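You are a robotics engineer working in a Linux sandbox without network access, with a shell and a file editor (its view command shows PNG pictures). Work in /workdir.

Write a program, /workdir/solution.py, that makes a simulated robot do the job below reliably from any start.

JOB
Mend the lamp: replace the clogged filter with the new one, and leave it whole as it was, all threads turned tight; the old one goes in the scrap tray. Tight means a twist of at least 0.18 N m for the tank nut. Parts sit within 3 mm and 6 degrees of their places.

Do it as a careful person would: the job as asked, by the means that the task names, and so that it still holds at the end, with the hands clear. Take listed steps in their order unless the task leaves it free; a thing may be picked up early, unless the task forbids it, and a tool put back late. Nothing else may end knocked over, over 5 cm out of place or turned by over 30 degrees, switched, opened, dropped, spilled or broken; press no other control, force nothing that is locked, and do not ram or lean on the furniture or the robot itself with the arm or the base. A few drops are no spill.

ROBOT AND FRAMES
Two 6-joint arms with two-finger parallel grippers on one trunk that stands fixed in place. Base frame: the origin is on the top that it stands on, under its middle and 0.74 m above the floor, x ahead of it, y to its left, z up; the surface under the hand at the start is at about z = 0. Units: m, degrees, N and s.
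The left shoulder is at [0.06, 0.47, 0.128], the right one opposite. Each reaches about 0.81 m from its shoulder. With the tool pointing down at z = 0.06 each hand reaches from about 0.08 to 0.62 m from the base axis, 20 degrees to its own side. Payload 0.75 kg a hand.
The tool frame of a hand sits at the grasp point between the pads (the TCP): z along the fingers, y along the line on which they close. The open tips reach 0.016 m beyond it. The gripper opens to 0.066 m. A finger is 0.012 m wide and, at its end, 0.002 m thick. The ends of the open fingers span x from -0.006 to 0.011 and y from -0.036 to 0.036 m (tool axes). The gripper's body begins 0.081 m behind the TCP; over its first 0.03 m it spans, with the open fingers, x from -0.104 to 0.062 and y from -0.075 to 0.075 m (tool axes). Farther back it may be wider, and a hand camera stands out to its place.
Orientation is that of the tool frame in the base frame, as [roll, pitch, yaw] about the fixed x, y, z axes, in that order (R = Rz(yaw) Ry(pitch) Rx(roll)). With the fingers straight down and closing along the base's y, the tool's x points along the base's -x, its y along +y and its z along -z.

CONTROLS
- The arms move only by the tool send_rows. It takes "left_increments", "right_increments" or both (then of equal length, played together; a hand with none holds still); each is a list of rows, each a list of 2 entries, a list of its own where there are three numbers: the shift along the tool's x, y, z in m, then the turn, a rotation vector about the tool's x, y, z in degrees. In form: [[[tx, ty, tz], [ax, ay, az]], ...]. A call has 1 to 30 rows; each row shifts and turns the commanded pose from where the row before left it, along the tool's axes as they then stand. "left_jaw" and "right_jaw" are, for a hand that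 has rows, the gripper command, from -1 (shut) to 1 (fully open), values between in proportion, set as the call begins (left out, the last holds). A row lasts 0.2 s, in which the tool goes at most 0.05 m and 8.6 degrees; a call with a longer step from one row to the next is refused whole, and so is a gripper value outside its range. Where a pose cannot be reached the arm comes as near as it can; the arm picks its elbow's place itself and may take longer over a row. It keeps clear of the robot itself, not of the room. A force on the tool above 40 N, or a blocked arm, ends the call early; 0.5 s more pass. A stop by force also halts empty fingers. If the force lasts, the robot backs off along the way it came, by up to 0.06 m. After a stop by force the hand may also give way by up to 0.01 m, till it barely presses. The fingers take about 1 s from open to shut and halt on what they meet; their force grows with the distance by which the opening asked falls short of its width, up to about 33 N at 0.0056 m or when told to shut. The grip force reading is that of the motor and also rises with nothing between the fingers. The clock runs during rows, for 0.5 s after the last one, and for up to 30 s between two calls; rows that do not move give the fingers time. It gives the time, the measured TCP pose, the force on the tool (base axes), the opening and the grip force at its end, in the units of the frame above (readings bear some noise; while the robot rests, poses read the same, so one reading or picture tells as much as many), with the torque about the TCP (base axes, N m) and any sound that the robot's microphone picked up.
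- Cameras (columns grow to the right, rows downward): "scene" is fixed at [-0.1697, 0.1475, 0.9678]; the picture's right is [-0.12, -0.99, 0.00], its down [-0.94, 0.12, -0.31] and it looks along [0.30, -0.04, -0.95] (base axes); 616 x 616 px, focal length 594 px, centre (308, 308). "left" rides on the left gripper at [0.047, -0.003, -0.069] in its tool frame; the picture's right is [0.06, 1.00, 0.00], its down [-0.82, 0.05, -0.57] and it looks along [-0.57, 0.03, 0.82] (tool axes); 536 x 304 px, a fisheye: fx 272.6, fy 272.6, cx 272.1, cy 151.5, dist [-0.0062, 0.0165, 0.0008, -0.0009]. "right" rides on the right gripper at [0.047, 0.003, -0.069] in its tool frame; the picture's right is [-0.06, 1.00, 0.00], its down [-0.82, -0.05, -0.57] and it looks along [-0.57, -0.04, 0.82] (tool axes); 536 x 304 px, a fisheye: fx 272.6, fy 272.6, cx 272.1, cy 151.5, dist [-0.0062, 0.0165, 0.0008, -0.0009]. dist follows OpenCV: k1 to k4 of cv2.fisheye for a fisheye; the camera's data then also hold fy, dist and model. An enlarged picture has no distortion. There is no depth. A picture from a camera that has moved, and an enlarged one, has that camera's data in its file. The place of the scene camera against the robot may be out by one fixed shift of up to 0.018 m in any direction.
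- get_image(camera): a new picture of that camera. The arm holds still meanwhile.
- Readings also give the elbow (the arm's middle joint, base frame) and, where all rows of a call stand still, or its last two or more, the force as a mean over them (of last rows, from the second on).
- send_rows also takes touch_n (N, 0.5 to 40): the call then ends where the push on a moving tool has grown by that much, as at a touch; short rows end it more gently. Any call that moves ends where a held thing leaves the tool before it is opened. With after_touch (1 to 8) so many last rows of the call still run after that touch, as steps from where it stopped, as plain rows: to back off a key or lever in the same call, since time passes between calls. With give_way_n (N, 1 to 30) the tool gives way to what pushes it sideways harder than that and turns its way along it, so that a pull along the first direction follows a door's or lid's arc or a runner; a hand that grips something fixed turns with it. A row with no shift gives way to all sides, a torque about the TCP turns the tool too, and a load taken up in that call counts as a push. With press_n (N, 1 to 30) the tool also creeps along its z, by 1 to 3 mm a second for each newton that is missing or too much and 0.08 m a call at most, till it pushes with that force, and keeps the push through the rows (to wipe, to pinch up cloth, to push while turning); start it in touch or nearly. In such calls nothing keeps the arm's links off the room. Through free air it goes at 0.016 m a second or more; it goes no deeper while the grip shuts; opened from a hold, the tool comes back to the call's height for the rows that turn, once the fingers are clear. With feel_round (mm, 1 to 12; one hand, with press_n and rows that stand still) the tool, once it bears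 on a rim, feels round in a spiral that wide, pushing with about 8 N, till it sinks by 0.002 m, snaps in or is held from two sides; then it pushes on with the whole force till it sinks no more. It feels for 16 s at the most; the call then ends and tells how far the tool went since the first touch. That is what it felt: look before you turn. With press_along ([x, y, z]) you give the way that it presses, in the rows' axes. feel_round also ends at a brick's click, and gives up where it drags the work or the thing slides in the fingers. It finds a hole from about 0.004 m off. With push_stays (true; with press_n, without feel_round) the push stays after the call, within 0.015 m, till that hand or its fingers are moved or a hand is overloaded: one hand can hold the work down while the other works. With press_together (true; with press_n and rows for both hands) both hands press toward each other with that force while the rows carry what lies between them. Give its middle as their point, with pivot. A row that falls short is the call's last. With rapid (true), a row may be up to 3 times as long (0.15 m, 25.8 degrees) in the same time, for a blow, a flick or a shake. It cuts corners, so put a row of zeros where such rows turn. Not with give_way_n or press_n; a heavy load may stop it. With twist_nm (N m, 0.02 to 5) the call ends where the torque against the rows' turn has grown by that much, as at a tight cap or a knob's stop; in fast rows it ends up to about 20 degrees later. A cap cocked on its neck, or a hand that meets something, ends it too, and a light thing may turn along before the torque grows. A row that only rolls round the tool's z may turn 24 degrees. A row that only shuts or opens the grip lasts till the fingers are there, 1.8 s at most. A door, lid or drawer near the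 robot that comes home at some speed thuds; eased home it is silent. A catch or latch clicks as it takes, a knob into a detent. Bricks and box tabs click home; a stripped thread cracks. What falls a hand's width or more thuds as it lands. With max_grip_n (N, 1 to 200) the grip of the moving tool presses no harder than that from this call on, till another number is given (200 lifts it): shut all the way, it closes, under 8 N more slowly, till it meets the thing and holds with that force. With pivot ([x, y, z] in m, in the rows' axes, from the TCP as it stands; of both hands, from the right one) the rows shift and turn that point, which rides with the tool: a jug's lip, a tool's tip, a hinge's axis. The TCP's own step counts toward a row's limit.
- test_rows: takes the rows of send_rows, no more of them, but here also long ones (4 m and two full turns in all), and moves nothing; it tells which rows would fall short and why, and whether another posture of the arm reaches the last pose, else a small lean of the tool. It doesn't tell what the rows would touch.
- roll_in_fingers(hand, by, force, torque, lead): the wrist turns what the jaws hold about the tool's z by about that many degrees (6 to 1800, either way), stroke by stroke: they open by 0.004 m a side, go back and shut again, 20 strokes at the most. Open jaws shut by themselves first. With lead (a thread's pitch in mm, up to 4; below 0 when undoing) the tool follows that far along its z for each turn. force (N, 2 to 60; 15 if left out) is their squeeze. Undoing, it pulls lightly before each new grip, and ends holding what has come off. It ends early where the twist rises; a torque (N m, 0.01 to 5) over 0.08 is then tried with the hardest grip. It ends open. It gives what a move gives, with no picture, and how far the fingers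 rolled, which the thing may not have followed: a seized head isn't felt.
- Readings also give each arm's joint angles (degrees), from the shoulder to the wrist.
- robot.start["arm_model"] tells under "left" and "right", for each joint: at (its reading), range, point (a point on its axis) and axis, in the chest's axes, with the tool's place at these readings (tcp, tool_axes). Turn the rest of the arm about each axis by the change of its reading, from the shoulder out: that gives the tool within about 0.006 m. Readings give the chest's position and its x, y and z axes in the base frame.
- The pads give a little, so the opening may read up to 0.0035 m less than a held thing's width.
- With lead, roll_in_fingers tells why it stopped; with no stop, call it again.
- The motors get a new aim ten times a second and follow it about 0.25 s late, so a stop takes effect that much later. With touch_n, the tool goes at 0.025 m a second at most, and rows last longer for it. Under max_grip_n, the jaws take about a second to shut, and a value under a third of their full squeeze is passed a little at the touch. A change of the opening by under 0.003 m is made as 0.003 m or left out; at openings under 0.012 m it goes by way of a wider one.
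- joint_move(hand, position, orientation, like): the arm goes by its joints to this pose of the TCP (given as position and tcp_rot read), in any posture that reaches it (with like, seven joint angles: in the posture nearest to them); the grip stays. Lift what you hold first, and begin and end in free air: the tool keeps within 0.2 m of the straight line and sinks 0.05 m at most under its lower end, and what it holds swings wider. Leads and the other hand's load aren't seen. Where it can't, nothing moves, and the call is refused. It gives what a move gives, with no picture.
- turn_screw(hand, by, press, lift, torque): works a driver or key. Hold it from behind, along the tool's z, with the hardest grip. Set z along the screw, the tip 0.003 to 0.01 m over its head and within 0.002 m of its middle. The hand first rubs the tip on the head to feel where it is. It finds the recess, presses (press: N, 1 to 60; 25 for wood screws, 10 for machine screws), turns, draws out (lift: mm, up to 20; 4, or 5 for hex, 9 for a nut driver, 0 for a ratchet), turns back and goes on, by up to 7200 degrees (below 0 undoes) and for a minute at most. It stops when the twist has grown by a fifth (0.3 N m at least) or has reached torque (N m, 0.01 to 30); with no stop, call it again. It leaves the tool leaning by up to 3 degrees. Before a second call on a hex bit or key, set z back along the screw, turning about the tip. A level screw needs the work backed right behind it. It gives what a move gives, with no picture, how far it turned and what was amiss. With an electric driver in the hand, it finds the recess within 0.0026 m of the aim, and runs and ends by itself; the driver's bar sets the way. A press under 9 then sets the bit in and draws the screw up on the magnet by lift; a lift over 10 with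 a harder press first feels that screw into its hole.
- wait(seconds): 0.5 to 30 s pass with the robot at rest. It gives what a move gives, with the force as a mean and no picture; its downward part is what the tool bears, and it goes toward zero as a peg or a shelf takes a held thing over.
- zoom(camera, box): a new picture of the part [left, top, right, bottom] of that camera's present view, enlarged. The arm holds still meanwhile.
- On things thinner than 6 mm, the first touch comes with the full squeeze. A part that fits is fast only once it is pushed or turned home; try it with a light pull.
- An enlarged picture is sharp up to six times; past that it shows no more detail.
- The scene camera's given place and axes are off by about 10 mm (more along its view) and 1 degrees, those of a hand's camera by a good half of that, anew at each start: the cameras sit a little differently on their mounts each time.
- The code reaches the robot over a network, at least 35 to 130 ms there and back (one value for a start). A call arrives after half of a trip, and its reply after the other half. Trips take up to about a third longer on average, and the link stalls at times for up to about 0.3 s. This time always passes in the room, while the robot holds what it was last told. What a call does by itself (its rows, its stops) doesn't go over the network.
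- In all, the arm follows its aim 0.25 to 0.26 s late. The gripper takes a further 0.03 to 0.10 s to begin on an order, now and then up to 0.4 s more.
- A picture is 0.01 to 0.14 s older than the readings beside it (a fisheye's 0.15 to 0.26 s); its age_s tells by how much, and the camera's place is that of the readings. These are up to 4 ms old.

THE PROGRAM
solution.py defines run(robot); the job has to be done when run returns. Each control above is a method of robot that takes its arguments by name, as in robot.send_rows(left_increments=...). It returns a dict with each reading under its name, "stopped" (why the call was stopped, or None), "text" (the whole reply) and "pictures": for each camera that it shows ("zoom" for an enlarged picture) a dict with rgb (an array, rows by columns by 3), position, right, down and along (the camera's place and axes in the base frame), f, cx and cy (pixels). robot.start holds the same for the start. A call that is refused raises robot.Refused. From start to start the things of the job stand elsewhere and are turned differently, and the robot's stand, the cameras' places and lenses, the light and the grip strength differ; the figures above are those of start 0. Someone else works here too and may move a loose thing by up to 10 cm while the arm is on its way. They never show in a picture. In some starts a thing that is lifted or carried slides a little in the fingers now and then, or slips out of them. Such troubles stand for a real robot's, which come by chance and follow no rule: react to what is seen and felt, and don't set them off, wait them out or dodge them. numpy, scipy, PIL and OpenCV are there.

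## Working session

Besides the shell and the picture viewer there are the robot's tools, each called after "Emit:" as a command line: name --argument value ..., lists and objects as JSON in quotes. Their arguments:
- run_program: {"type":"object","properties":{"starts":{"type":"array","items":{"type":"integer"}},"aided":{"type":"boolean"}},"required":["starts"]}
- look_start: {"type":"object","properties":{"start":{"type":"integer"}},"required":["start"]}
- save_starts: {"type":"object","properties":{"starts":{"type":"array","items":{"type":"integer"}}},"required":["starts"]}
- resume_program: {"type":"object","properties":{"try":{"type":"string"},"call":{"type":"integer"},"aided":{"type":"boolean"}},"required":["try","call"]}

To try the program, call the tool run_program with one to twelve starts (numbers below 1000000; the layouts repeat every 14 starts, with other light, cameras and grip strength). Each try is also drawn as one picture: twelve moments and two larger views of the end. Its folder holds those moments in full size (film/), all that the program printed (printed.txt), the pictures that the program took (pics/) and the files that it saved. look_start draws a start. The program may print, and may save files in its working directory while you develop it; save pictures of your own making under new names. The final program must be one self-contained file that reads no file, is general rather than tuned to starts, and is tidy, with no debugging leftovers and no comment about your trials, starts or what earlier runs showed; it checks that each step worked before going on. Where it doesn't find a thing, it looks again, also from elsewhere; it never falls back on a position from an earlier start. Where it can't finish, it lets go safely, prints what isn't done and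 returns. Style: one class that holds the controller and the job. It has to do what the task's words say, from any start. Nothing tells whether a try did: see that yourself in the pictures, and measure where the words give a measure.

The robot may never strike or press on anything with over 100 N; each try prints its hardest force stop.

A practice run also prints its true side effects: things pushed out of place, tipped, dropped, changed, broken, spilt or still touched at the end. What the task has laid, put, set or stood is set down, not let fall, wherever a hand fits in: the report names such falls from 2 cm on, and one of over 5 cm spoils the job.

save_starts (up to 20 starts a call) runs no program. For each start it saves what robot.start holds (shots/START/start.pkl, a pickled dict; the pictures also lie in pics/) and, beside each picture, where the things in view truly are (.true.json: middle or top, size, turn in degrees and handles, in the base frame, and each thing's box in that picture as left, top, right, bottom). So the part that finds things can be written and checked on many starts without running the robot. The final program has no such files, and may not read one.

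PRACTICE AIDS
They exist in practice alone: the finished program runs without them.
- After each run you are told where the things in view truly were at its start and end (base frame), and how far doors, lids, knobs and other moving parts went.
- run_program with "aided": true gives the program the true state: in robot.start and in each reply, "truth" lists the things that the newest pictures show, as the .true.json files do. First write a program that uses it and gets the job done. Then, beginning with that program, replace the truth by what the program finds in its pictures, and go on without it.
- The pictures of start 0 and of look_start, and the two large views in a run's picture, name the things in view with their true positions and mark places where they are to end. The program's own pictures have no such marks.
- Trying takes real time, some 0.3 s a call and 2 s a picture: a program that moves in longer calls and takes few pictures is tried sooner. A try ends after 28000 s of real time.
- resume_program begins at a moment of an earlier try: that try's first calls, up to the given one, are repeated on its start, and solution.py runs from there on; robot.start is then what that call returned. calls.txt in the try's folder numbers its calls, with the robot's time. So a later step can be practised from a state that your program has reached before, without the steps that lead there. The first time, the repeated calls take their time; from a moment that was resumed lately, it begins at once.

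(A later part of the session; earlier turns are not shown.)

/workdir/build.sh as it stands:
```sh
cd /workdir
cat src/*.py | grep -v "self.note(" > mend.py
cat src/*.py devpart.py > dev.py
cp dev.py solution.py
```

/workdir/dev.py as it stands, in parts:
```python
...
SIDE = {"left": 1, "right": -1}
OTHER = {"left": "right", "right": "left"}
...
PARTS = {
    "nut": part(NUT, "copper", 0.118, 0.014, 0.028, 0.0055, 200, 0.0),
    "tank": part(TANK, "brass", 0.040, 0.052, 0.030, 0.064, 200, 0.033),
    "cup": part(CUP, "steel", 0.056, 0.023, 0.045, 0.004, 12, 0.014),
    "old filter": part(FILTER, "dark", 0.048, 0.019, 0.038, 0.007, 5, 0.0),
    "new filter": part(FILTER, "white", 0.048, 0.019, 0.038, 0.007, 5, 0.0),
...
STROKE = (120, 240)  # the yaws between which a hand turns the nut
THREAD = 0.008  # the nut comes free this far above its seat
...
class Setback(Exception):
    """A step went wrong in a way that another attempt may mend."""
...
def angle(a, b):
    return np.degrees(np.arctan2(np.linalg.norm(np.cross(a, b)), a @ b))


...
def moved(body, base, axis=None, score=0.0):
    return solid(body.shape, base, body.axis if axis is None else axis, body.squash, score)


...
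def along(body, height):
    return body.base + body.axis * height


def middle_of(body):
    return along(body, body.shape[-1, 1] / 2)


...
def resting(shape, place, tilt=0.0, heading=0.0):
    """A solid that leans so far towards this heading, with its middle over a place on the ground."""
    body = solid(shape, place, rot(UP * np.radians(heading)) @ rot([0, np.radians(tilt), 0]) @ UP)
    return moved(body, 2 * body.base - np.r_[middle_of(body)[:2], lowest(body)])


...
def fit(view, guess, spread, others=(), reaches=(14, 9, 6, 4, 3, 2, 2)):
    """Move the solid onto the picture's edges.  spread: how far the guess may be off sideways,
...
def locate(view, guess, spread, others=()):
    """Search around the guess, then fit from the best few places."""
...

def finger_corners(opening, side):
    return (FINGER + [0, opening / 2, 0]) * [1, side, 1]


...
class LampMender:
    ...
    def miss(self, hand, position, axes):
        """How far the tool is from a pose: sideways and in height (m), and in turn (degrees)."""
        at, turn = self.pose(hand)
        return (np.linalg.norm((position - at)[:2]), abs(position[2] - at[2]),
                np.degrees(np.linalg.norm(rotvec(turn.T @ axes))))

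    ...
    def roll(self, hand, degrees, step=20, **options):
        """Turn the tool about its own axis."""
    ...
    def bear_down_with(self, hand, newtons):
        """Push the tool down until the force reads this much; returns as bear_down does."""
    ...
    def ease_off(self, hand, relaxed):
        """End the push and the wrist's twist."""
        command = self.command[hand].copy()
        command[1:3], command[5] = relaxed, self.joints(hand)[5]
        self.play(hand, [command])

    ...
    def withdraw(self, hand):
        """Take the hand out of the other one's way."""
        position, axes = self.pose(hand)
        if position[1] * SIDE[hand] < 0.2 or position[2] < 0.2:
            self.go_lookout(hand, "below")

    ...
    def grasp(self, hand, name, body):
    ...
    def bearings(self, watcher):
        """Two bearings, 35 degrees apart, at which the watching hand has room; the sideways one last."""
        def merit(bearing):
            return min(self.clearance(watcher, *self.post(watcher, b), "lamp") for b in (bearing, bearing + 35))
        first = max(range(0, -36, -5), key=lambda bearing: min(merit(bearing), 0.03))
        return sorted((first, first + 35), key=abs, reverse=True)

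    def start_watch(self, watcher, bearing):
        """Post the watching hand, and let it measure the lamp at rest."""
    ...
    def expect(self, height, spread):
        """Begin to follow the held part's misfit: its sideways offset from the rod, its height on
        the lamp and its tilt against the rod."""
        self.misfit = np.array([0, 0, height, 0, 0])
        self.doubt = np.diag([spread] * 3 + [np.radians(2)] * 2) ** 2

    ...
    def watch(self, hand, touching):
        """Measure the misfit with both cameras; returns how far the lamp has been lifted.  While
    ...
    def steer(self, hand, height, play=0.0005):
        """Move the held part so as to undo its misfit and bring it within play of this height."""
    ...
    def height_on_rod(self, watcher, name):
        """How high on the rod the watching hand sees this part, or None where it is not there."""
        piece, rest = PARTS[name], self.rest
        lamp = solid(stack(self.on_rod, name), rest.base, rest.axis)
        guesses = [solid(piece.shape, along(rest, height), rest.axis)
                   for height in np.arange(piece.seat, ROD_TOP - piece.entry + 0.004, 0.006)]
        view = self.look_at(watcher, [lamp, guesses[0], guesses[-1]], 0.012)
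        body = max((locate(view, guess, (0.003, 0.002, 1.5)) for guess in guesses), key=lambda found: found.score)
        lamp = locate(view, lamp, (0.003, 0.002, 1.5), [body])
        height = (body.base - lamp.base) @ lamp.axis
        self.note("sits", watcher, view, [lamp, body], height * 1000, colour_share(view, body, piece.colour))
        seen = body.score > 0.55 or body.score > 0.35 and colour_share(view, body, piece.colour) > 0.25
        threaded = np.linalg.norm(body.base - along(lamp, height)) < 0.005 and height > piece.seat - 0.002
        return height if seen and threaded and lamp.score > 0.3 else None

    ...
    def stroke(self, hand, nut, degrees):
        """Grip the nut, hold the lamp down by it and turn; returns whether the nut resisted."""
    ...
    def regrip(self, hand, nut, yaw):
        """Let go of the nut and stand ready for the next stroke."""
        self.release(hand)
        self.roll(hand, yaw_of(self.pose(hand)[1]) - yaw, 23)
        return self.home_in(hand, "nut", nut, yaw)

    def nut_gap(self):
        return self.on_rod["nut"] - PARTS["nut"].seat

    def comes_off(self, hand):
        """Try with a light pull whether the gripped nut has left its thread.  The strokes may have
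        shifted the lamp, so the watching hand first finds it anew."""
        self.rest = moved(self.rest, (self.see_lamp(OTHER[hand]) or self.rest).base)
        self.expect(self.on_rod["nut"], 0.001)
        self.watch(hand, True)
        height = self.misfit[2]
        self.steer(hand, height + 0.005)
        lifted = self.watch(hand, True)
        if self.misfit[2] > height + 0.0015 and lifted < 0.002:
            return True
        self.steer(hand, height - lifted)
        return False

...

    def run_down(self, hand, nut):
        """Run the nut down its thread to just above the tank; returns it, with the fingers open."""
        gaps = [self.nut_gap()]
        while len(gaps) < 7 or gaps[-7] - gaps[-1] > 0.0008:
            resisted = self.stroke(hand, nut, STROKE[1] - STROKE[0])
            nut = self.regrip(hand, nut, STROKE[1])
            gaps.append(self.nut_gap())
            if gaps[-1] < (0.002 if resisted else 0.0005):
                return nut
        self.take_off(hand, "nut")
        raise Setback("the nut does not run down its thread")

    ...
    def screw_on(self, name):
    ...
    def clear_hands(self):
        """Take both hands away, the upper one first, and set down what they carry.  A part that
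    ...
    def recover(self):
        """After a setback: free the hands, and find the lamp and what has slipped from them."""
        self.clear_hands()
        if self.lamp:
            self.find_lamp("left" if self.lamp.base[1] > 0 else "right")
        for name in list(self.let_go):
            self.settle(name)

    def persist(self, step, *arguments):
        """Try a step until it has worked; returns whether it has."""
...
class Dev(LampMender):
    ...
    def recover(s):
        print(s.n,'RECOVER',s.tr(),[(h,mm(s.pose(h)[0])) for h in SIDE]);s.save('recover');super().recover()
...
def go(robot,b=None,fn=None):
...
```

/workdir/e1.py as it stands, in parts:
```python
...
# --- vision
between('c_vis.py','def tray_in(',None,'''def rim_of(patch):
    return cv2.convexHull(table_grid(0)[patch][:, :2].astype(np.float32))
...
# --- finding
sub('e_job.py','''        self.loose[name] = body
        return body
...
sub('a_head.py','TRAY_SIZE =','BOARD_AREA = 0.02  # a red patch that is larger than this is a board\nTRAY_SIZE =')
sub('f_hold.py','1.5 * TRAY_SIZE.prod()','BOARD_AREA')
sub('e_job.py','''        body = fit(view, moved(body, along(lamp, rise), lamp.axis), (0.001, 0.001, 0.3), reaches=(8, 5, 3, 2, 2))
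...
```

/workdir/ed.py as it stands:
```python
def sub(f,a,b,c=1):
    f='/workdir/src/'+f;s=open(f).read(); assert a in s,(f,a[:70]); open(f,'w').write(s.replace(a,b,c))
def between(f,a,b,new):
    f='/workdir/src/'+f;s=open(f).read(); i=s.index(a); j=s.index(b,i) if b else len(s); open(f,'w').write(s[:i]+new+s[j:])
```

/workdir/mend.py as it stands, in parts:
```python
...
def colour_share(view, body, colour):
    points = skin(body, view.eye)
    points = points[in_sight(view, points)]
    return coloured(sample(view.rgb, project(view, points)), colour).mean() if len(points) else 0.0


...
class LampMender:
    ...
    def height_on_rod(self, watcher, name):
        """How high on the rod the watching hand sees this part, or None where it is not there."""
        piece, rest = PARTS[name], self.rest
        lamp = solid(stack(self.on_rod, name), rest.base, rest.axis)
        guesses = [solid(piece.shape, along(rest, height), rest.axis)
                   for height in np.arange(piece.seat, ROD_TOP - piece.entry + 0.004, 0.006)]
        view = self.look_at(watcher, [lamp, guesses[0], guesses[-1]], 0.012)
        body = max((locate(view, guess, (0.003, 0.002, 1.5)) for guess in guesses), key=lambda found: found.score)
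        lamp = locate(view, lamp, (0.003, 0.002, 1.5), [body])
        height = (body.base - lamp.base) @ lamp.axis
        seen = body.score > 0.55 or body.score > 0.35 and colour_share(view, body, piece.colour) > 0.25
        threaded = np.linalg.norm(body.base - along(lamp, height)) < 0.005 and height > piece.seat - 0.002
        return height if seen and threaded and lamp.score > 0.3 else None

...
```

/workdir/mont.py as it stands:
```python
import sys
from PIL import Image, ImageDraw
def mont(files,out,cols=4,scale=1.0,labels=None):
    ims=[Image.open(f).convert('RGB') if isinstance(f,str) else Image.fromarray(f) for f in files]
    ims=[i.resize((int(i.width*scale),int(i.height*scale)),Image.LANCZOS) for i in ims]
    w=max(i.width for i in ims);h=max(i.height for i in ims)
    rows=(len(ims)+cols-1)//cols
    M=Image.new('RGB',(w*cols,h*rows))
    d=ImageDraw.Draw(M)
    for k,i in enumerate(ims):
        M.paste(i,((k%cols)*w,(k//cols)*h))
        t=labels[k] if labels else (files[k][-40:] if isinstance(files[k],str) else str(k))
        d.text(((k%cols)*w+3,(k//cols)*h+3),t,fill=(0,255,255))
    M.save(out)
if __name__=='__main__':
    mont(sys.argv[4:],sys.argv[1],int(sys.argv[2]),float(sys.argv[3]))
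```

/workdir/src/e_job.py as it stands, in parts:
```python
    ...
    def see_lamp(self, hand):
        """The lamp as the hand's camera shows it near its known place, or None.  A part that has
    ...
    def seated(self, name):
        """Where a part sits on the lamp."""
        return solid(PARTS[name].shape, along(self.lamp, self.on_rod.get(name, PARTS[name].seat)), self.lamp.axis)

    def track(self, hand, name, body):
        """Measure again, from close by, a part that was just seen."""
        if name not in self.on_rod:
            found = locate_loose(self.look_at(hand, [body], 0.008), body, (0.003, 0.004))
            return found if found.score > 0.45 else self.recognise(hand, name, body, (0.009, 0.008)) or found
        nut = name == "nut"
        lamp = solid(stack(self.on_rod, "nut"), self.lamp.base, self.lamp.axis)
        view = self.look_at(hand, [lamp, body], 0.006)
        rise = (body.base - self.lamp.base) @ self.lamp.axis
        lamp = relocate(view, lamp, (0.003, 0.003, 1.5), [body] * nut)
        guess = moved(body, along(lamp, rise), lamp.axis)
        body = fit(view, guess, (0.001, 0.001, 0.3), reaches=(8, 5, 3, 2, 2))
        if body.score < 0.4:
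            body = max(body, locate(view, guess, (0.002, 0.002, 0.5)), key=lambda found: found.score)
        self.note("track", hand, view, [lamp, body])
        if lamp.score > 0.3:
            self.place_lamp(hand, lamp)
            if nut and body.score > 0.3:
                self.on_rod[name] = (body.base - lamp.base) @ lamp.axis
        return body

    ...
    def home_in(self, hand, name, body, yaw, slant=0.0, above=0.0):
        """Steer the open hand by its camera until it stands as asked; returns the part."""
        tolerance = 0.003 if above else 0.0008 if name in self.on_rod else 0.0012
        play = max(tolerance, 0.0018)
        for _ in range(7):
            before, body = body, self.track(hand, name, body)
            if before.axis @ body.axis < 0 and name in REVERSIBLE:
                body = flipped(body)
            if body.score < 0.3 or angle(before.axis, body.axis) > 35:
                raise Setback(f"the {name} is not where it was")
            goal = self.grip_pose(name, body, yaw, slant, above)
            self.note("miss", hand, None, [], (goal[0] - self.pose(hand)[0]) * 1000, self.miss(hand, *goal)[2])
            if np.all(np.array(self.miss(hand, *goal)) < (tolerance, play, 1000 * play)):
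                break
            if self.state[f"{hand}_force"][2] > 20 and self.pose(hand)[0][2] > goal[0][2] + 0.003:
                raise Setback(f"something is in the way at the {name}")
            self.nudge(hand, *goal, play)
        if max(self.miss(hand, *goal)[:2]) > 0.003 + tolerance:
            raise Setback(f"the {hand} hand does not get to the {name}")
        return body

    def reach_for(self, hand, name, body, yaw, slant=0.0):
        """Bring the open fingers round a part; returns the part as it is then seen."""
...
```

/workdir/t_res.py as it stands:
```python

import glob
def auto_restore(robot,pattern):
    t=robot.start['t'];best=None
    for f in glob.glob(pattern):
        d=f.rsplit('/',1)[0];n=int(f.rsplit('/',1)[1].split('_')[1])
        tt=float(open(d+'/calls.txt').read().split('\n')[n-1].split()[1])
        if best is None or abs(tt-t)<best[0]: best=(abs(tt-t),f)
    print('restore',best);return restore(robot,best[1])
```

```bash
cd /workdir && python3 - <<'E'
from ed import *
between('f_hold.py','    def comes_off(','    def run_down(','''    def is_cocked(self, nut):
        """Whether the nut is out of its thread and sits askew on the rod's tip."""
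        return angle(nut.axis, self.lamp.axis) > 6

    def comes_off(self, hand):
        """Raise the gripped nut until it leaves its thread or lifts the lamp; returns whether it has
        left it.  The strokes may have shifted the lamp, so the watching hand first finds it anew."""
        self.rest = moved(self.rest, (self.see_lamp(OTHER[hand]) or self.rest).base)
        self.expect(self.on_rod["nut"], 0.001)
        self.watch(hand, True)
        height = min(self.misfit[2], PARTS["nut"].seat + THREAD)
        for pull in (0.005, 0.007, 0.009, 0.011):
            self.steer(hand, height + pull)
            lifted = self.watch(hand, True)
            if self.misfit[2] > height + 0.0015 and lifted < 0.002:
                return True
            if lifted > 0.001:
                break
        self.steer(hand, height - lifted)
        return False

    def unscrew(self, hand):
        """Undo the nut until it lifts off its thread; ends holding it."""
        nut, resisted = self.reach_for(hand, "nut", self.seated("nut"), STROKE[0]), True
        for _ in range(36):
            if self.is_cocked(nut):
                self.grasp(hand, "nut", nut)
            elif resisted and self.nut_gap() < 0.002:
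                self.grasp(hand, "nut", nut)
                relaxed = self.bear_down_with(hand, 14)
                self.roll(hand, -30, 5)
                self.ease_off(hand, relaxed)
                resisted = False
            else:
                resisted = self.stroke(hand, nut, STROKE[0] - STROKE[1])
            if (self.is_cocked(nut) or self.nut_gap() > THREAD - 0.0018) and self.comes_off(hand):
                return
            nut = self.regrip(hand, nut, STROKE[0])
        raise Setback("the nut does not come off")

''')
sub('f_hold.py','''        while len(gaps) < 7 or gaps[-7] - gaps[-1] > 0.0008:
            resisted''','''        while len(gaps) < 7 or gaps[-7] - gaps[-1] > 0.0008:
            if self.is_cocked(nut) and not self.held[hand]:
                break
            resisted''')
sub('c_vis.py','''def finger_corners(''','''def locate_on_rod(view, guess, spread, on_tip):
    """Locate a solid on the rod; on the rod's tip it may also sit askew."""
    body, middle = locate(view, guess, spread), middle_of(guess)
    for heading in range(0, 360, 45) if on_tip and body.score < 0.45 else ():
        axis = resting(guess.shape, middle, 17, heading).axis
        found = locate(view, moved(guess, middle - axis * guess.shape[-1, 1] / 2, axis), (0.004, 0.004, 8))
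        body = found if found.score > max(body.score, 0.4) else body
    return body


def finger_corners(''')
sub('e_job.py','''        guess = moved(body, along(lamp, rise), lamp.axis)
        body = fit(view, guess, (0.001, 0.001, 0.3), reaches=(8, 5, 3, 2, 2))
        if body.score < 0.4:
            body = max(body, locate(view, guess, (0.002, 0.002, 0.5)), key=lambda found: found.score)
''','''        guess = moved(body, along(lamp, rise), lamp.axis)
        body = fit(view, guess, (0.001, 0.001, 0.3), reaches=(8, 5, 3, 2, 2))
        if body.score < 0.4 + 0.05 * nut:
            body = max(body, locate_on_rod(view, guess, (0.002, 0.002, 0.5), nut), key=lambda found: found.score)
''')
sub('f_hold.py','''        body = max((locate(view, guess, (0.003, 0.002, 1.5)) for guess in guesses), key=lambda found: found.score)
''','''        body = max((locate_on_rod(view, guess, (0.003, 0.002, 1.5), name == "nut") for guess in guesses),
                   key=lambda found: found.score)
''')
sub('e_job.py','''        for _ in range(7):
            before, body = body, self.track(hand, name, body)''','''        for attempt in range(10):
            before, body = body, self.track(hand, name, body)''')
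sub('e_job.py','''            if np.all(np.array(self.miss(hand, *goal)) < (tolerance, play, 1000 * play)):''','''            if np.all(np.array(self.miss(hand, *goal)) / max(1, attempt / 4.5) < (tolerance, play, 1000 * play)):''')
E
sh build.sh; python3 lint.py; ls runs/058_start192 | grep snap; grep -h " track . " runs/05[18]_*/log.txt | awk -F'|' 'NF==3{split($3,a," "); gsub(/[\[\]]/," ",$3); split($3,b," "); if (b[4]>100) print int(a[1]*20)/20}' | sort -n | uniq -c
cat > t_main.py <<'E'
def run(robot):
    b=auto_restore(robot,'/workdir/runs/058_start192/snap_*_recover.pkl')
    def f():
        b.recover();print('Setback? put',b.persist(b.put_aside,'nut'))
    go(robot,b,f)
E
cat dev.py t_res.py t_main.py > solution.py
```

```text
undefined set()
undefined attrs set()
unused set()
long []
snap_38_the_lamp.pkl
snap_407_recover.pkl
snap_463_recover.pkl
snap_47_w_filter.pkl
snap_487_recover.pkl
snap_510_recover.pkl
snap_533_recover.pkl
      4 0.25
      2 0.3
      2 0.45
     33 0.5
    117 0.55
    167 0.6
    494 0.65
    766 0.7
    558 0.75
     72 0.8
      1 0.85
```

Emit:
resume_program --try "058_start192" --call 463

```text
start 192: the program ran to its end; ended at 553 s after 56 calls; force stops 0; side effects: none; picture: runs/059_start192/film.png
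truly, at the start (base frame, m): carbide pot middle [0.175, 0.055, 0.064], turned -62.0 degrees; filter middle [0.004, 0.246, 0.021], turned 142.0 degrees; water tank middle [0.17, 0.053, 0.079], turned -62.0 degrees; tank nut middle [0.175, 0.055, 0.125], turned -62.0 degrees; scrap tray top [0.298, 0.208, 0.004], turned -99.0 degrees; scrap tray middle [0.298, 0.208, 0.011], turned -99.0 degrees; carbide lamp leaflet middle [0.389, -0.145, 0.133], turned -81.0 degrees
truly, at the end (base frame, m): carbide pot middle [0.174, 0.054, 0.064], turned -59.0 degrees; filter middle [0.004, 0.246, 0.021], turned 142.0 degrees; water tank middle [0.17, 0.052, 0.079], turned -59.0 degrees; tank nut middle [-0.01, -0.236, 0.017], turned -102.0 degrees; scrap tray top [0.298, 0.208, 0.004], turned -99.0 degrees; carbide lamp parts board middle [0.073, -0.208, 0.005], turned -110.0 degrees; carbide lamp parts board middle [0.072, 0.247, 0.005], turned -89.0 degrees; scrap tray middle [0.298, 0.208, 0.011], turned -99.0 degrees; carbide lamp leaflet middle [0.389, -0.145, 0.133], turned -81.0 degrees
restore (0.0, '/workdir/runs/058_start192/snap_463_recover.pkl')
Setback? put True
```

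Emit:
resume_program --try "058_start192" --call 407

```text
start 192: the program ran to its end; ended at 498 s after 71 calls; force stops 0; side effects: none; picture: runs/060_start192/film.png
truly, at the start (base frame, m): carbide pot middle [0.175, 0.055, 0.064], turned -62.0 degrees; filter middle [0.004, 0.246, 0.021], turned 142.0 degrees; water tank middle [0.17, 0.053, 0.079], turned -62.0 degrees; tank nut middle [0.175, 0.055, 0.125], turned -62.0 degrees; scrap tray top [0.298, 0.208, 0.004], turned -99.0 degrees; scrap tray middle [0.298, 0.208, 0.011], turned -99.0 degrees; carbide lamp leaflet middle [0.389, -0.145, 0.133], turned -81.0 degrees
truly, at the end (base frame, m): carbide pot middle [0.174, 0.055, 0.064], turned -59.0 degrees; filter middle [0.004, 0.246, 0.021], turned 142.0 degrees; water tank middle [0.169, 0.052, 0.079], turned -58.0 degrees; tank nut middle [-0.019, -0.249, 0.017], turned 132.0 degrees; scrap tray top [0.298, 0.208, 0.004], turned -99.0 degrees; carbide lamp parts board middle [0.073, -0.208, 0.005], turned -110.0 degrees; scrap tray middle [0.298, 0.208, 0.011], turned -99.0 degrees; carbide lamp parts board middle [0.072, 0.247, 0.005], turned -89.0 degrees; carbide lamp leaflet middle [0.389, -0.145, 0.133], turned -81.0 degrees
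restore (0.0, '/workdir/runs/058_start192/snap_407_recover.pkl')
Setback? put True
```

```bash
cd /workdir && sed -n 1,40p runs/059_start192/log.txt | cut -c1-140; cat > t_main.py <<'E'
def run(robot):
    b=auto_restore(robot,'/workdir/runs/058_start192/snap_*_recover.pkl')
    def sits():
        for w in SIDE:
            for bearing in b.bearings(w):
                b.withdraw(OTHER[w]);b.start_watch(w,bearing);print('Setback? height',w,b.height_on_rod(w,'nut'))
    def f():
        b.recover();sits()
        try: b.screw_on('nut')
        except Setback as e: print('Setback',e)
        b.recover();sits()
        print('Setback? screw',b.persist(b.screw_on,'nut'),b.persist(b.align,'nut'));b.clear_hands()
    go(robot,b,f)
E
cat dev.py t_res.py t_main.py > solution.py
```

```text
464 RECOVER  [('left', array([182.5, 223.4, 135.7])), ('right', array([166.5,  64.8, 140.2]))]
473 n112 recognise l | 0.48 [181.3  53.1  -3.2] t[-0.1 -0.1] lamp 0.88
480 n113 recognise r | 0.45 [167.9  63.6  -2. ] t[-0.1  0.1] lamp 0.96
484 n114 recognise l | 0.58 [156.4  56.8  -9.6] t[1.2 0.6] lamp 0.97
488 n115 track r | 0.55 [167.7  62.8  -1.9] t[0.2 0.4] | 0.77 [167.5  60.8 123.8] t[ -7.1 -15.2]
   miss [ -4.3 -16.7   0.4] 16.94
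491 n116 track r | 0.63 [166.5  63.1   0.2] t[ 0.2 -0.1] | 0.72 [166.2  60.2 126.1] t[ -7.  -14.9]
   miss [-1.7  0.4  0.9] 0.71
494 n117 track r | 0.64 [166.6  63.1   0.3] t[ 0.3 -0.1] | 0.73 [166.7  60.2 126.2] t[ -6.9 -15. ]
   miss [ 0.7 -0.1  1.1] 0.18
497 n118 recognise l | 0.55 [156.4  56.8  -9.5] t[1.2 0.6] lamp 0.99
498 n119 hold r | 0.70 [166.4  60.3 126.3] t[ -6.7 -14.9] [-0.2  0.   0. ]
498 n120 w 0.60 0.70 [ -0.6  -2.5 125.5] [ -6.7 -14.9]
499 n121 w 0.60 0.51 [ -1.3  -2.2 126.5] [ -7.8 -14.6]
499   M [ -1.2  -1.8 126.5] [ -7.5 -13.7] [-0. -0. -0.] Fz 0 
502 n122 hold r | 0.72 [167.6  61.6 128.8] t[ 1.  -1.4] [ 0.   0.1 -0.1]
502 n123 w 0.55 0.72 [ -0.6  -1.6 130.3] [ 1.  -1.4]
503 n124 w 0.60 0.55 [ -0.8  -1.5 131.6] [ 0.4 -1.7]
503   M [ -0.7  -0.9 131.5] [ 0.4 -0.5] [-0.  -0.1 -0.1] Fz -7 
504 n125 hold r | 0.72 [167.6  61.6 128.8] t[ 1.  -1.4] [ 0. -0. -0.]
504 n126 w 0.56 0.72 [ -0.6  -1.6 130.4] [ 1.  -1.4]
505 n127 w 0.59 0.55 [ -0.7  -1.3 131.2] [ 0.3 -3.9]
505   M [ -0.7  -1.1 131.3] [ 0.5 -0.8] [ 0.   0.  -0.1] Fz -7 
508 n128 hold r | 0.72 [168.8  62.7 146.8] t[ 0.7 -0.8] [ 0. -0. -0.]
508 n129 w 0.54 0.72 [  1.   -0.8 148.6] [ 0.7 -0.8]
509 n130 w 0.60 0.55 [  0.6  -0.7 149.9] [ 0.3 -0.6]
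509   M [  0.6  -0.2 149.8] [ 0.3 -0.3] [ 0.  -0.  -0.1] Fz -9 
510 n131 hold r | 0.73 [168.7  62.7 147. ] t[ 0.7 -0.7] [-0.1  0.   0.2]
514 n132 hold r | 0.70 [ -18.2 -233.    30.9] t[-0.3 -0.2] [-0.2  0.1 -1. ]
515 touch r p [ -18.4 -228.6   27.8] F [-1.2  2.5  2.2] Tz 0.01 w 26.5 g 29 -1.03 stopped in row 10 
519 n133 recognise r | 0.64 [ -18.5 -228.3    8.2] t[0.4 0.3] nut 1.0
Setback? put True
```

Emit:
resume_program --try "058_start192" --call 463

```text
start 192: the program ran to its end; ended at 1232 s after 716 calls; force stops 0; side effects: none; picture: runs/061_start192/film.png
truly, at the start (base frame, m): carbide pot middle [0.175, 0.055, 0.064], turned -62.0 degrees; filter middle [0.004, 0.246, 0.021], turned 142.0 degrees; water tank middle [0.17, 0.053, 0.079], turned -62.0 degrees; tank nut middle [0.175, 0.055, 0.125], turned -62.0 degrees; scrap tray top [0.298, 0.208, 0.004], turned -99.0 degrees; scrap tray middle [0.298, 0.208, 0.011], turned -99.0 degrees; carbide lamp leaflet middle [0.389, -0.145, 0.133], turned -81.0 degrees
truly, at the end (base frame, m): carbide pot middle [0.176, 0.056, 0.064], turned -61.0 degrees; filter middle [0.004, 0.246, 0.021], turned 142.0 degrees; water tank middle [0.171, 0.053, 0.079], turned -62.0 degrees; tank nut middle [0.176, 0.056, 0.125], turned -65.0 degrees; scrap tray top [0.298, 0.208, 0.004], turned -99.0 degrees; carbide lamp parts board middle [0.073, -0.208, 0.005], turned -110.0 degrees; carbide lamp parts board middle [0.072, 0.247, 0.005], turned -89.0 degrees; scrap tray middle [0.298, 0.208, 0.011], turned -99.0 degrees; carbide lamp leaflet middle [0.389, -0.145, 0.133], turned -81.0 degrees
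restore (0.0, '/workdir/runs/058_start192/snap_463_recover.pkl')
Setback? height left None
Setback? height left None
Setback? height right 0.1267146812535589
Setback? height right 0.1265242417662611
Setback the nut does not run down its thread
Setback? height left None
Setback? height left None
Setback? height right 0.11799234046359701
Setback? height right None
Setback? screw True True
```

```bash
cd /workdir/runs/061_start192 && grep sits log.txt | cut -c1-160; python3 ../../mont.py ../../m1.png 4 0.7 n*_sits.jpg
```

```text
478 n114 sits l | 0.64 [155.2  64.2  -6.3] t[1.8 1.2] | 0.69 [156.4  62.4 120. ] t[ -6.7 -13.7] 126.16 0.97
484 n116 sits l | 0.57 [156.6  57.   -9.3] t[1.3 0.7] | 0.55 [158.   53.6 116.7] t[ -7.7 -14.5] 125.97 0.93
491 n118 sits r | 0.57 [148.9  60.7  -5.7] t[1.1 1.2] | 0.71 [150.2  60.  121. ] t[ -5.6 -14.4] 126.71 0.93
497 n120 sits r | 0.68 [176.9  52.9  -5.3] t[-0.8  1. ] | 0.76 [174.1  52.5 121.2] t[ -8.4 -13.9] 126.52 0.99
612 n165 sits l | 0.64 [152.3  57.3  -6.9] t[1.7 1.2] | 0.52 [161.7  66.5  98.6] t[2.2 1.9] 105.92 0.51
618 n167 sits l | 0.59 [153.6  49.5  -9.2] t[1.1 0.7] | 0.45 [159.4  59.8 113.5] t[-8.2 -8.2] 122.96 0.01
625 n169 sits r | 0.58 [145.4  53.7  -5.3] t[1.  1.2] | 0.48 [146.2  58.9 112.6] t[2.4 6. ] 117.99 0.69
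631 n171 sits r | 0.69 [173.8  45.2  -5.9] t[-0.8  1.2] | 0.43 [161.   50.5 108. ] t[ 2.4 12.1] 114.11 0.19
```

View /workdir/m1.png

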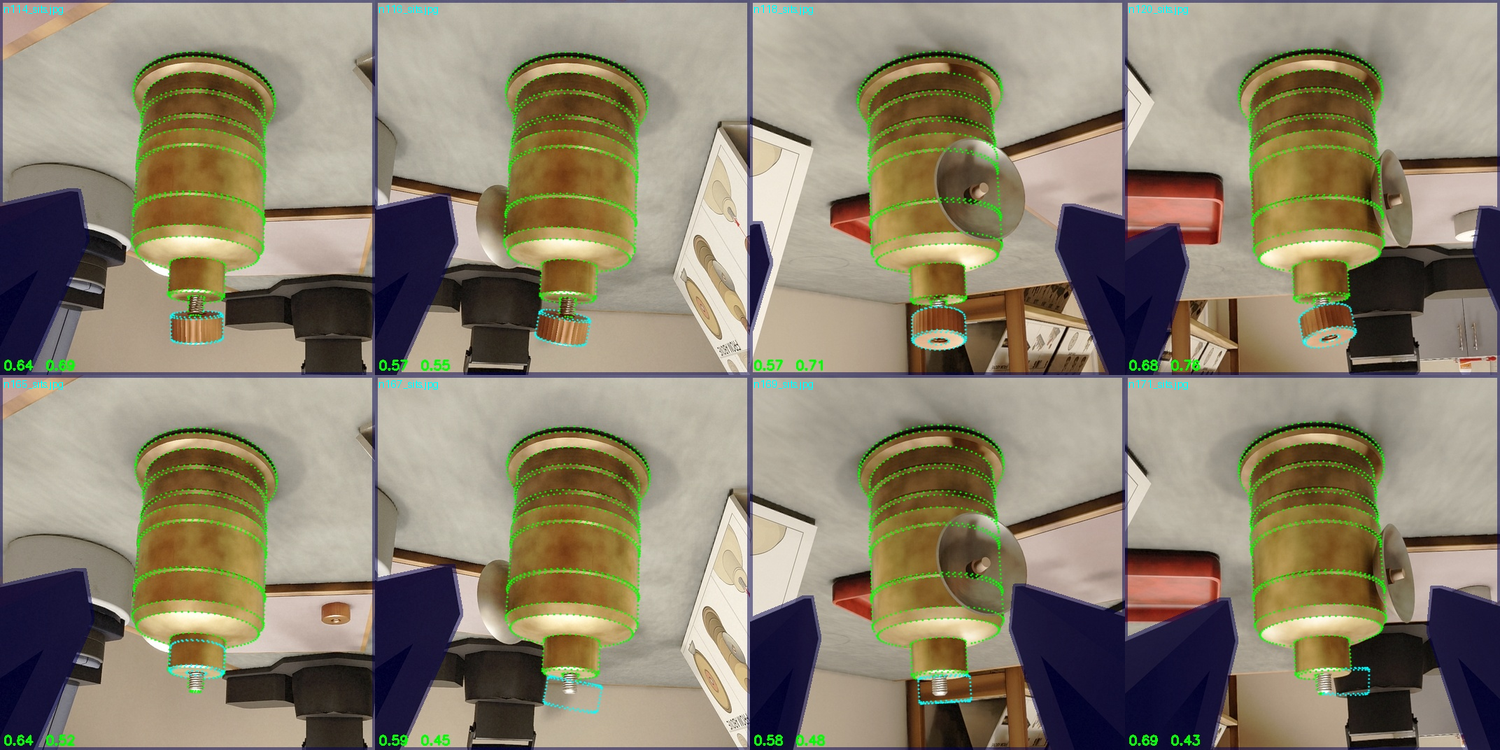

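```bash
cd /workdir && python3 - <<'E'
from ed import *
sub('c_vis.py','found.score > max(body.score, 0.4) else body','found.score > max(body.score, 0.52) else body')
sub('f_hold.py','''        seen = body.score > 0.55 or body.score > 0.35 and colour_share(view, body, piece.colour) > 0.25
        threaded = np.linalg.norm(body.base - along(lamp, height)) < 0.005 and''','''        faint = 0.48 if name == "nut" else 0.35
        seen = body.score > 0.55 or body.score > faint and colour_share(view, body, piece.colour) > 0.25
        threaded = np.linalg.norm(body.base - along(lamp, height)) < 0.008 and''')
E
sh build.sh; python3 lint.py; cp mend.py mend_v5.py; cp dev.py dev_v5.py; cmp dev.py solution.py; grep -h " tighten " runs/058_*/log.txt | sed 's/.* g [0-9]* //' | cut -c1-130 | awk '{print}' | tail -24
```

```text
undefined set()
undefined attrs set()
unused set()
long []
0.06 2.95 [ 0.   5.4 22.3 25.8] 3.66 times; it has
0.06 7.12 [-1.2  3.9  6.1 -0.5  1.6 -1.9 -0.9 -0.2 -0.2 -1.1 -3.2  0.6  4.9  5.9] 
0.06 7.48 [ 1.7 -0.9 -0.2  4.9  1.3  2.2 -0.1 -0.  -1.  -3.1  1.6 -0.2 -0.4  1.9] 
0.06 4.34 [-0.7  1.7  2.7 -2.3 -0.2 -1.  -1.1  1.6 -0.1  1.6 -0.3  1.2 -4.1  3.2] 
0.06 3.83 [ 0.   8.8 19.4 23.3 22.8 33. ] 4.34 times; it has
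0.06 5.56 [-1.   1.3  3.3 -4.3  2.8  0.5  2.  -1.6 -1.  -0.4  7.4  2.5  4.5  3.7] 
0.06 4.84 [ 3.9  1.5  0.9 -1.9 -0.8  1.   2.  -0.7  2.8 -1.4  2.3  2.6  0.6 -4.8] 
0.06 3.4 [ 0.  -0.2 17.9  6.4  0.3  4.1 11.9 19.  21.5 20.7 25.5 27.4] 3.70 times; it has
0.05 5.81 [ 3.   2.9 -1.   2.1  3.1 -0.7  1.3 -0.3  3.2 -0.7  2.2 -0.1  0.2  0.4] 
0.05 4.76 [ 2.5  5.7  2.5 -0.2 -1.1  2.4  7.  -1.9 -1.4  0.3  3.6  0.1  0.2 -4.6] 
0.05 4.7 [ 0.   1.2 -3.8 15.  18.3 25.7 30.2] 3.77 times; it has
0.05 4.24 [ 3.   6.7 -0.5  2.3  3.4  1.5  3.6  3.5  0.4  2.  -1.8 -2.1 -1.   3. ] 
0.05 4.23 [ 4.3  2.8  0.6  3.5 -0.5  1.6  2.7  4.   0.3  5.3  0.8 -0.2 -2.1  0.7] 
0.05 4.46 [ 0.   1.9 18.5 27.1 35.3] 3.21 times; it has
0.06 4.68 [ 0.7 -0.1  1.   2.3 -1.9  3.2 -3.2 -1.1 -1.2 -1.   1.  -3.1 -1.4 -3.1] 
0.06 7.12 [ 0.1 -1.3  2.9 -2.8 -1.8  0.4 -1.4 -2.2  1.7  3.4  2.7  3.4 -0.4  0.5] 
0.06 6.2 [ 0.   6.5 18.5 25.4 32.4] 3.81 times; it has
0.05 7.3 [ 0.7  1.8 -0.1 -0.1  0.2  1.2 -3.6  2.6  1.  -2.6  0.3 -3.5  0.4  2.7] 
0.05 7.11 [-2.  -1.6  2.8 -7.4  0.6  1.3  1.2  1.4 -1.7  6.5  5.5  3.6 -1.6  1.6] 
0.05 6.99 [ 0.   4.  19.  26.5 31.3] 3.55 times; it has
0.05 5.26 [-0.3 -2.4 -0.5 -2.1 -2.2  0.2  4.1 -2.3  3.7  1.   3.   1.5  0.5 -0.2] 
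0.05 5.09 [-2.4  1.5  1.6 -5.  -4.5 -3.5  1.4 -3.1 -2.2 -1.3 -1.5 -3.4  0.5  3.9] 
0.05 5.68 [ 0.5 -3.  -1.2  1.9  2.6  3.9  1.   2.7 -0.2  1.6 -3.2  0.6 -3.4  2.6] 
0.05 5.72 [ 0.   1.2 18.6 18.8 27.1 31.1] 3.50 times; it has
```

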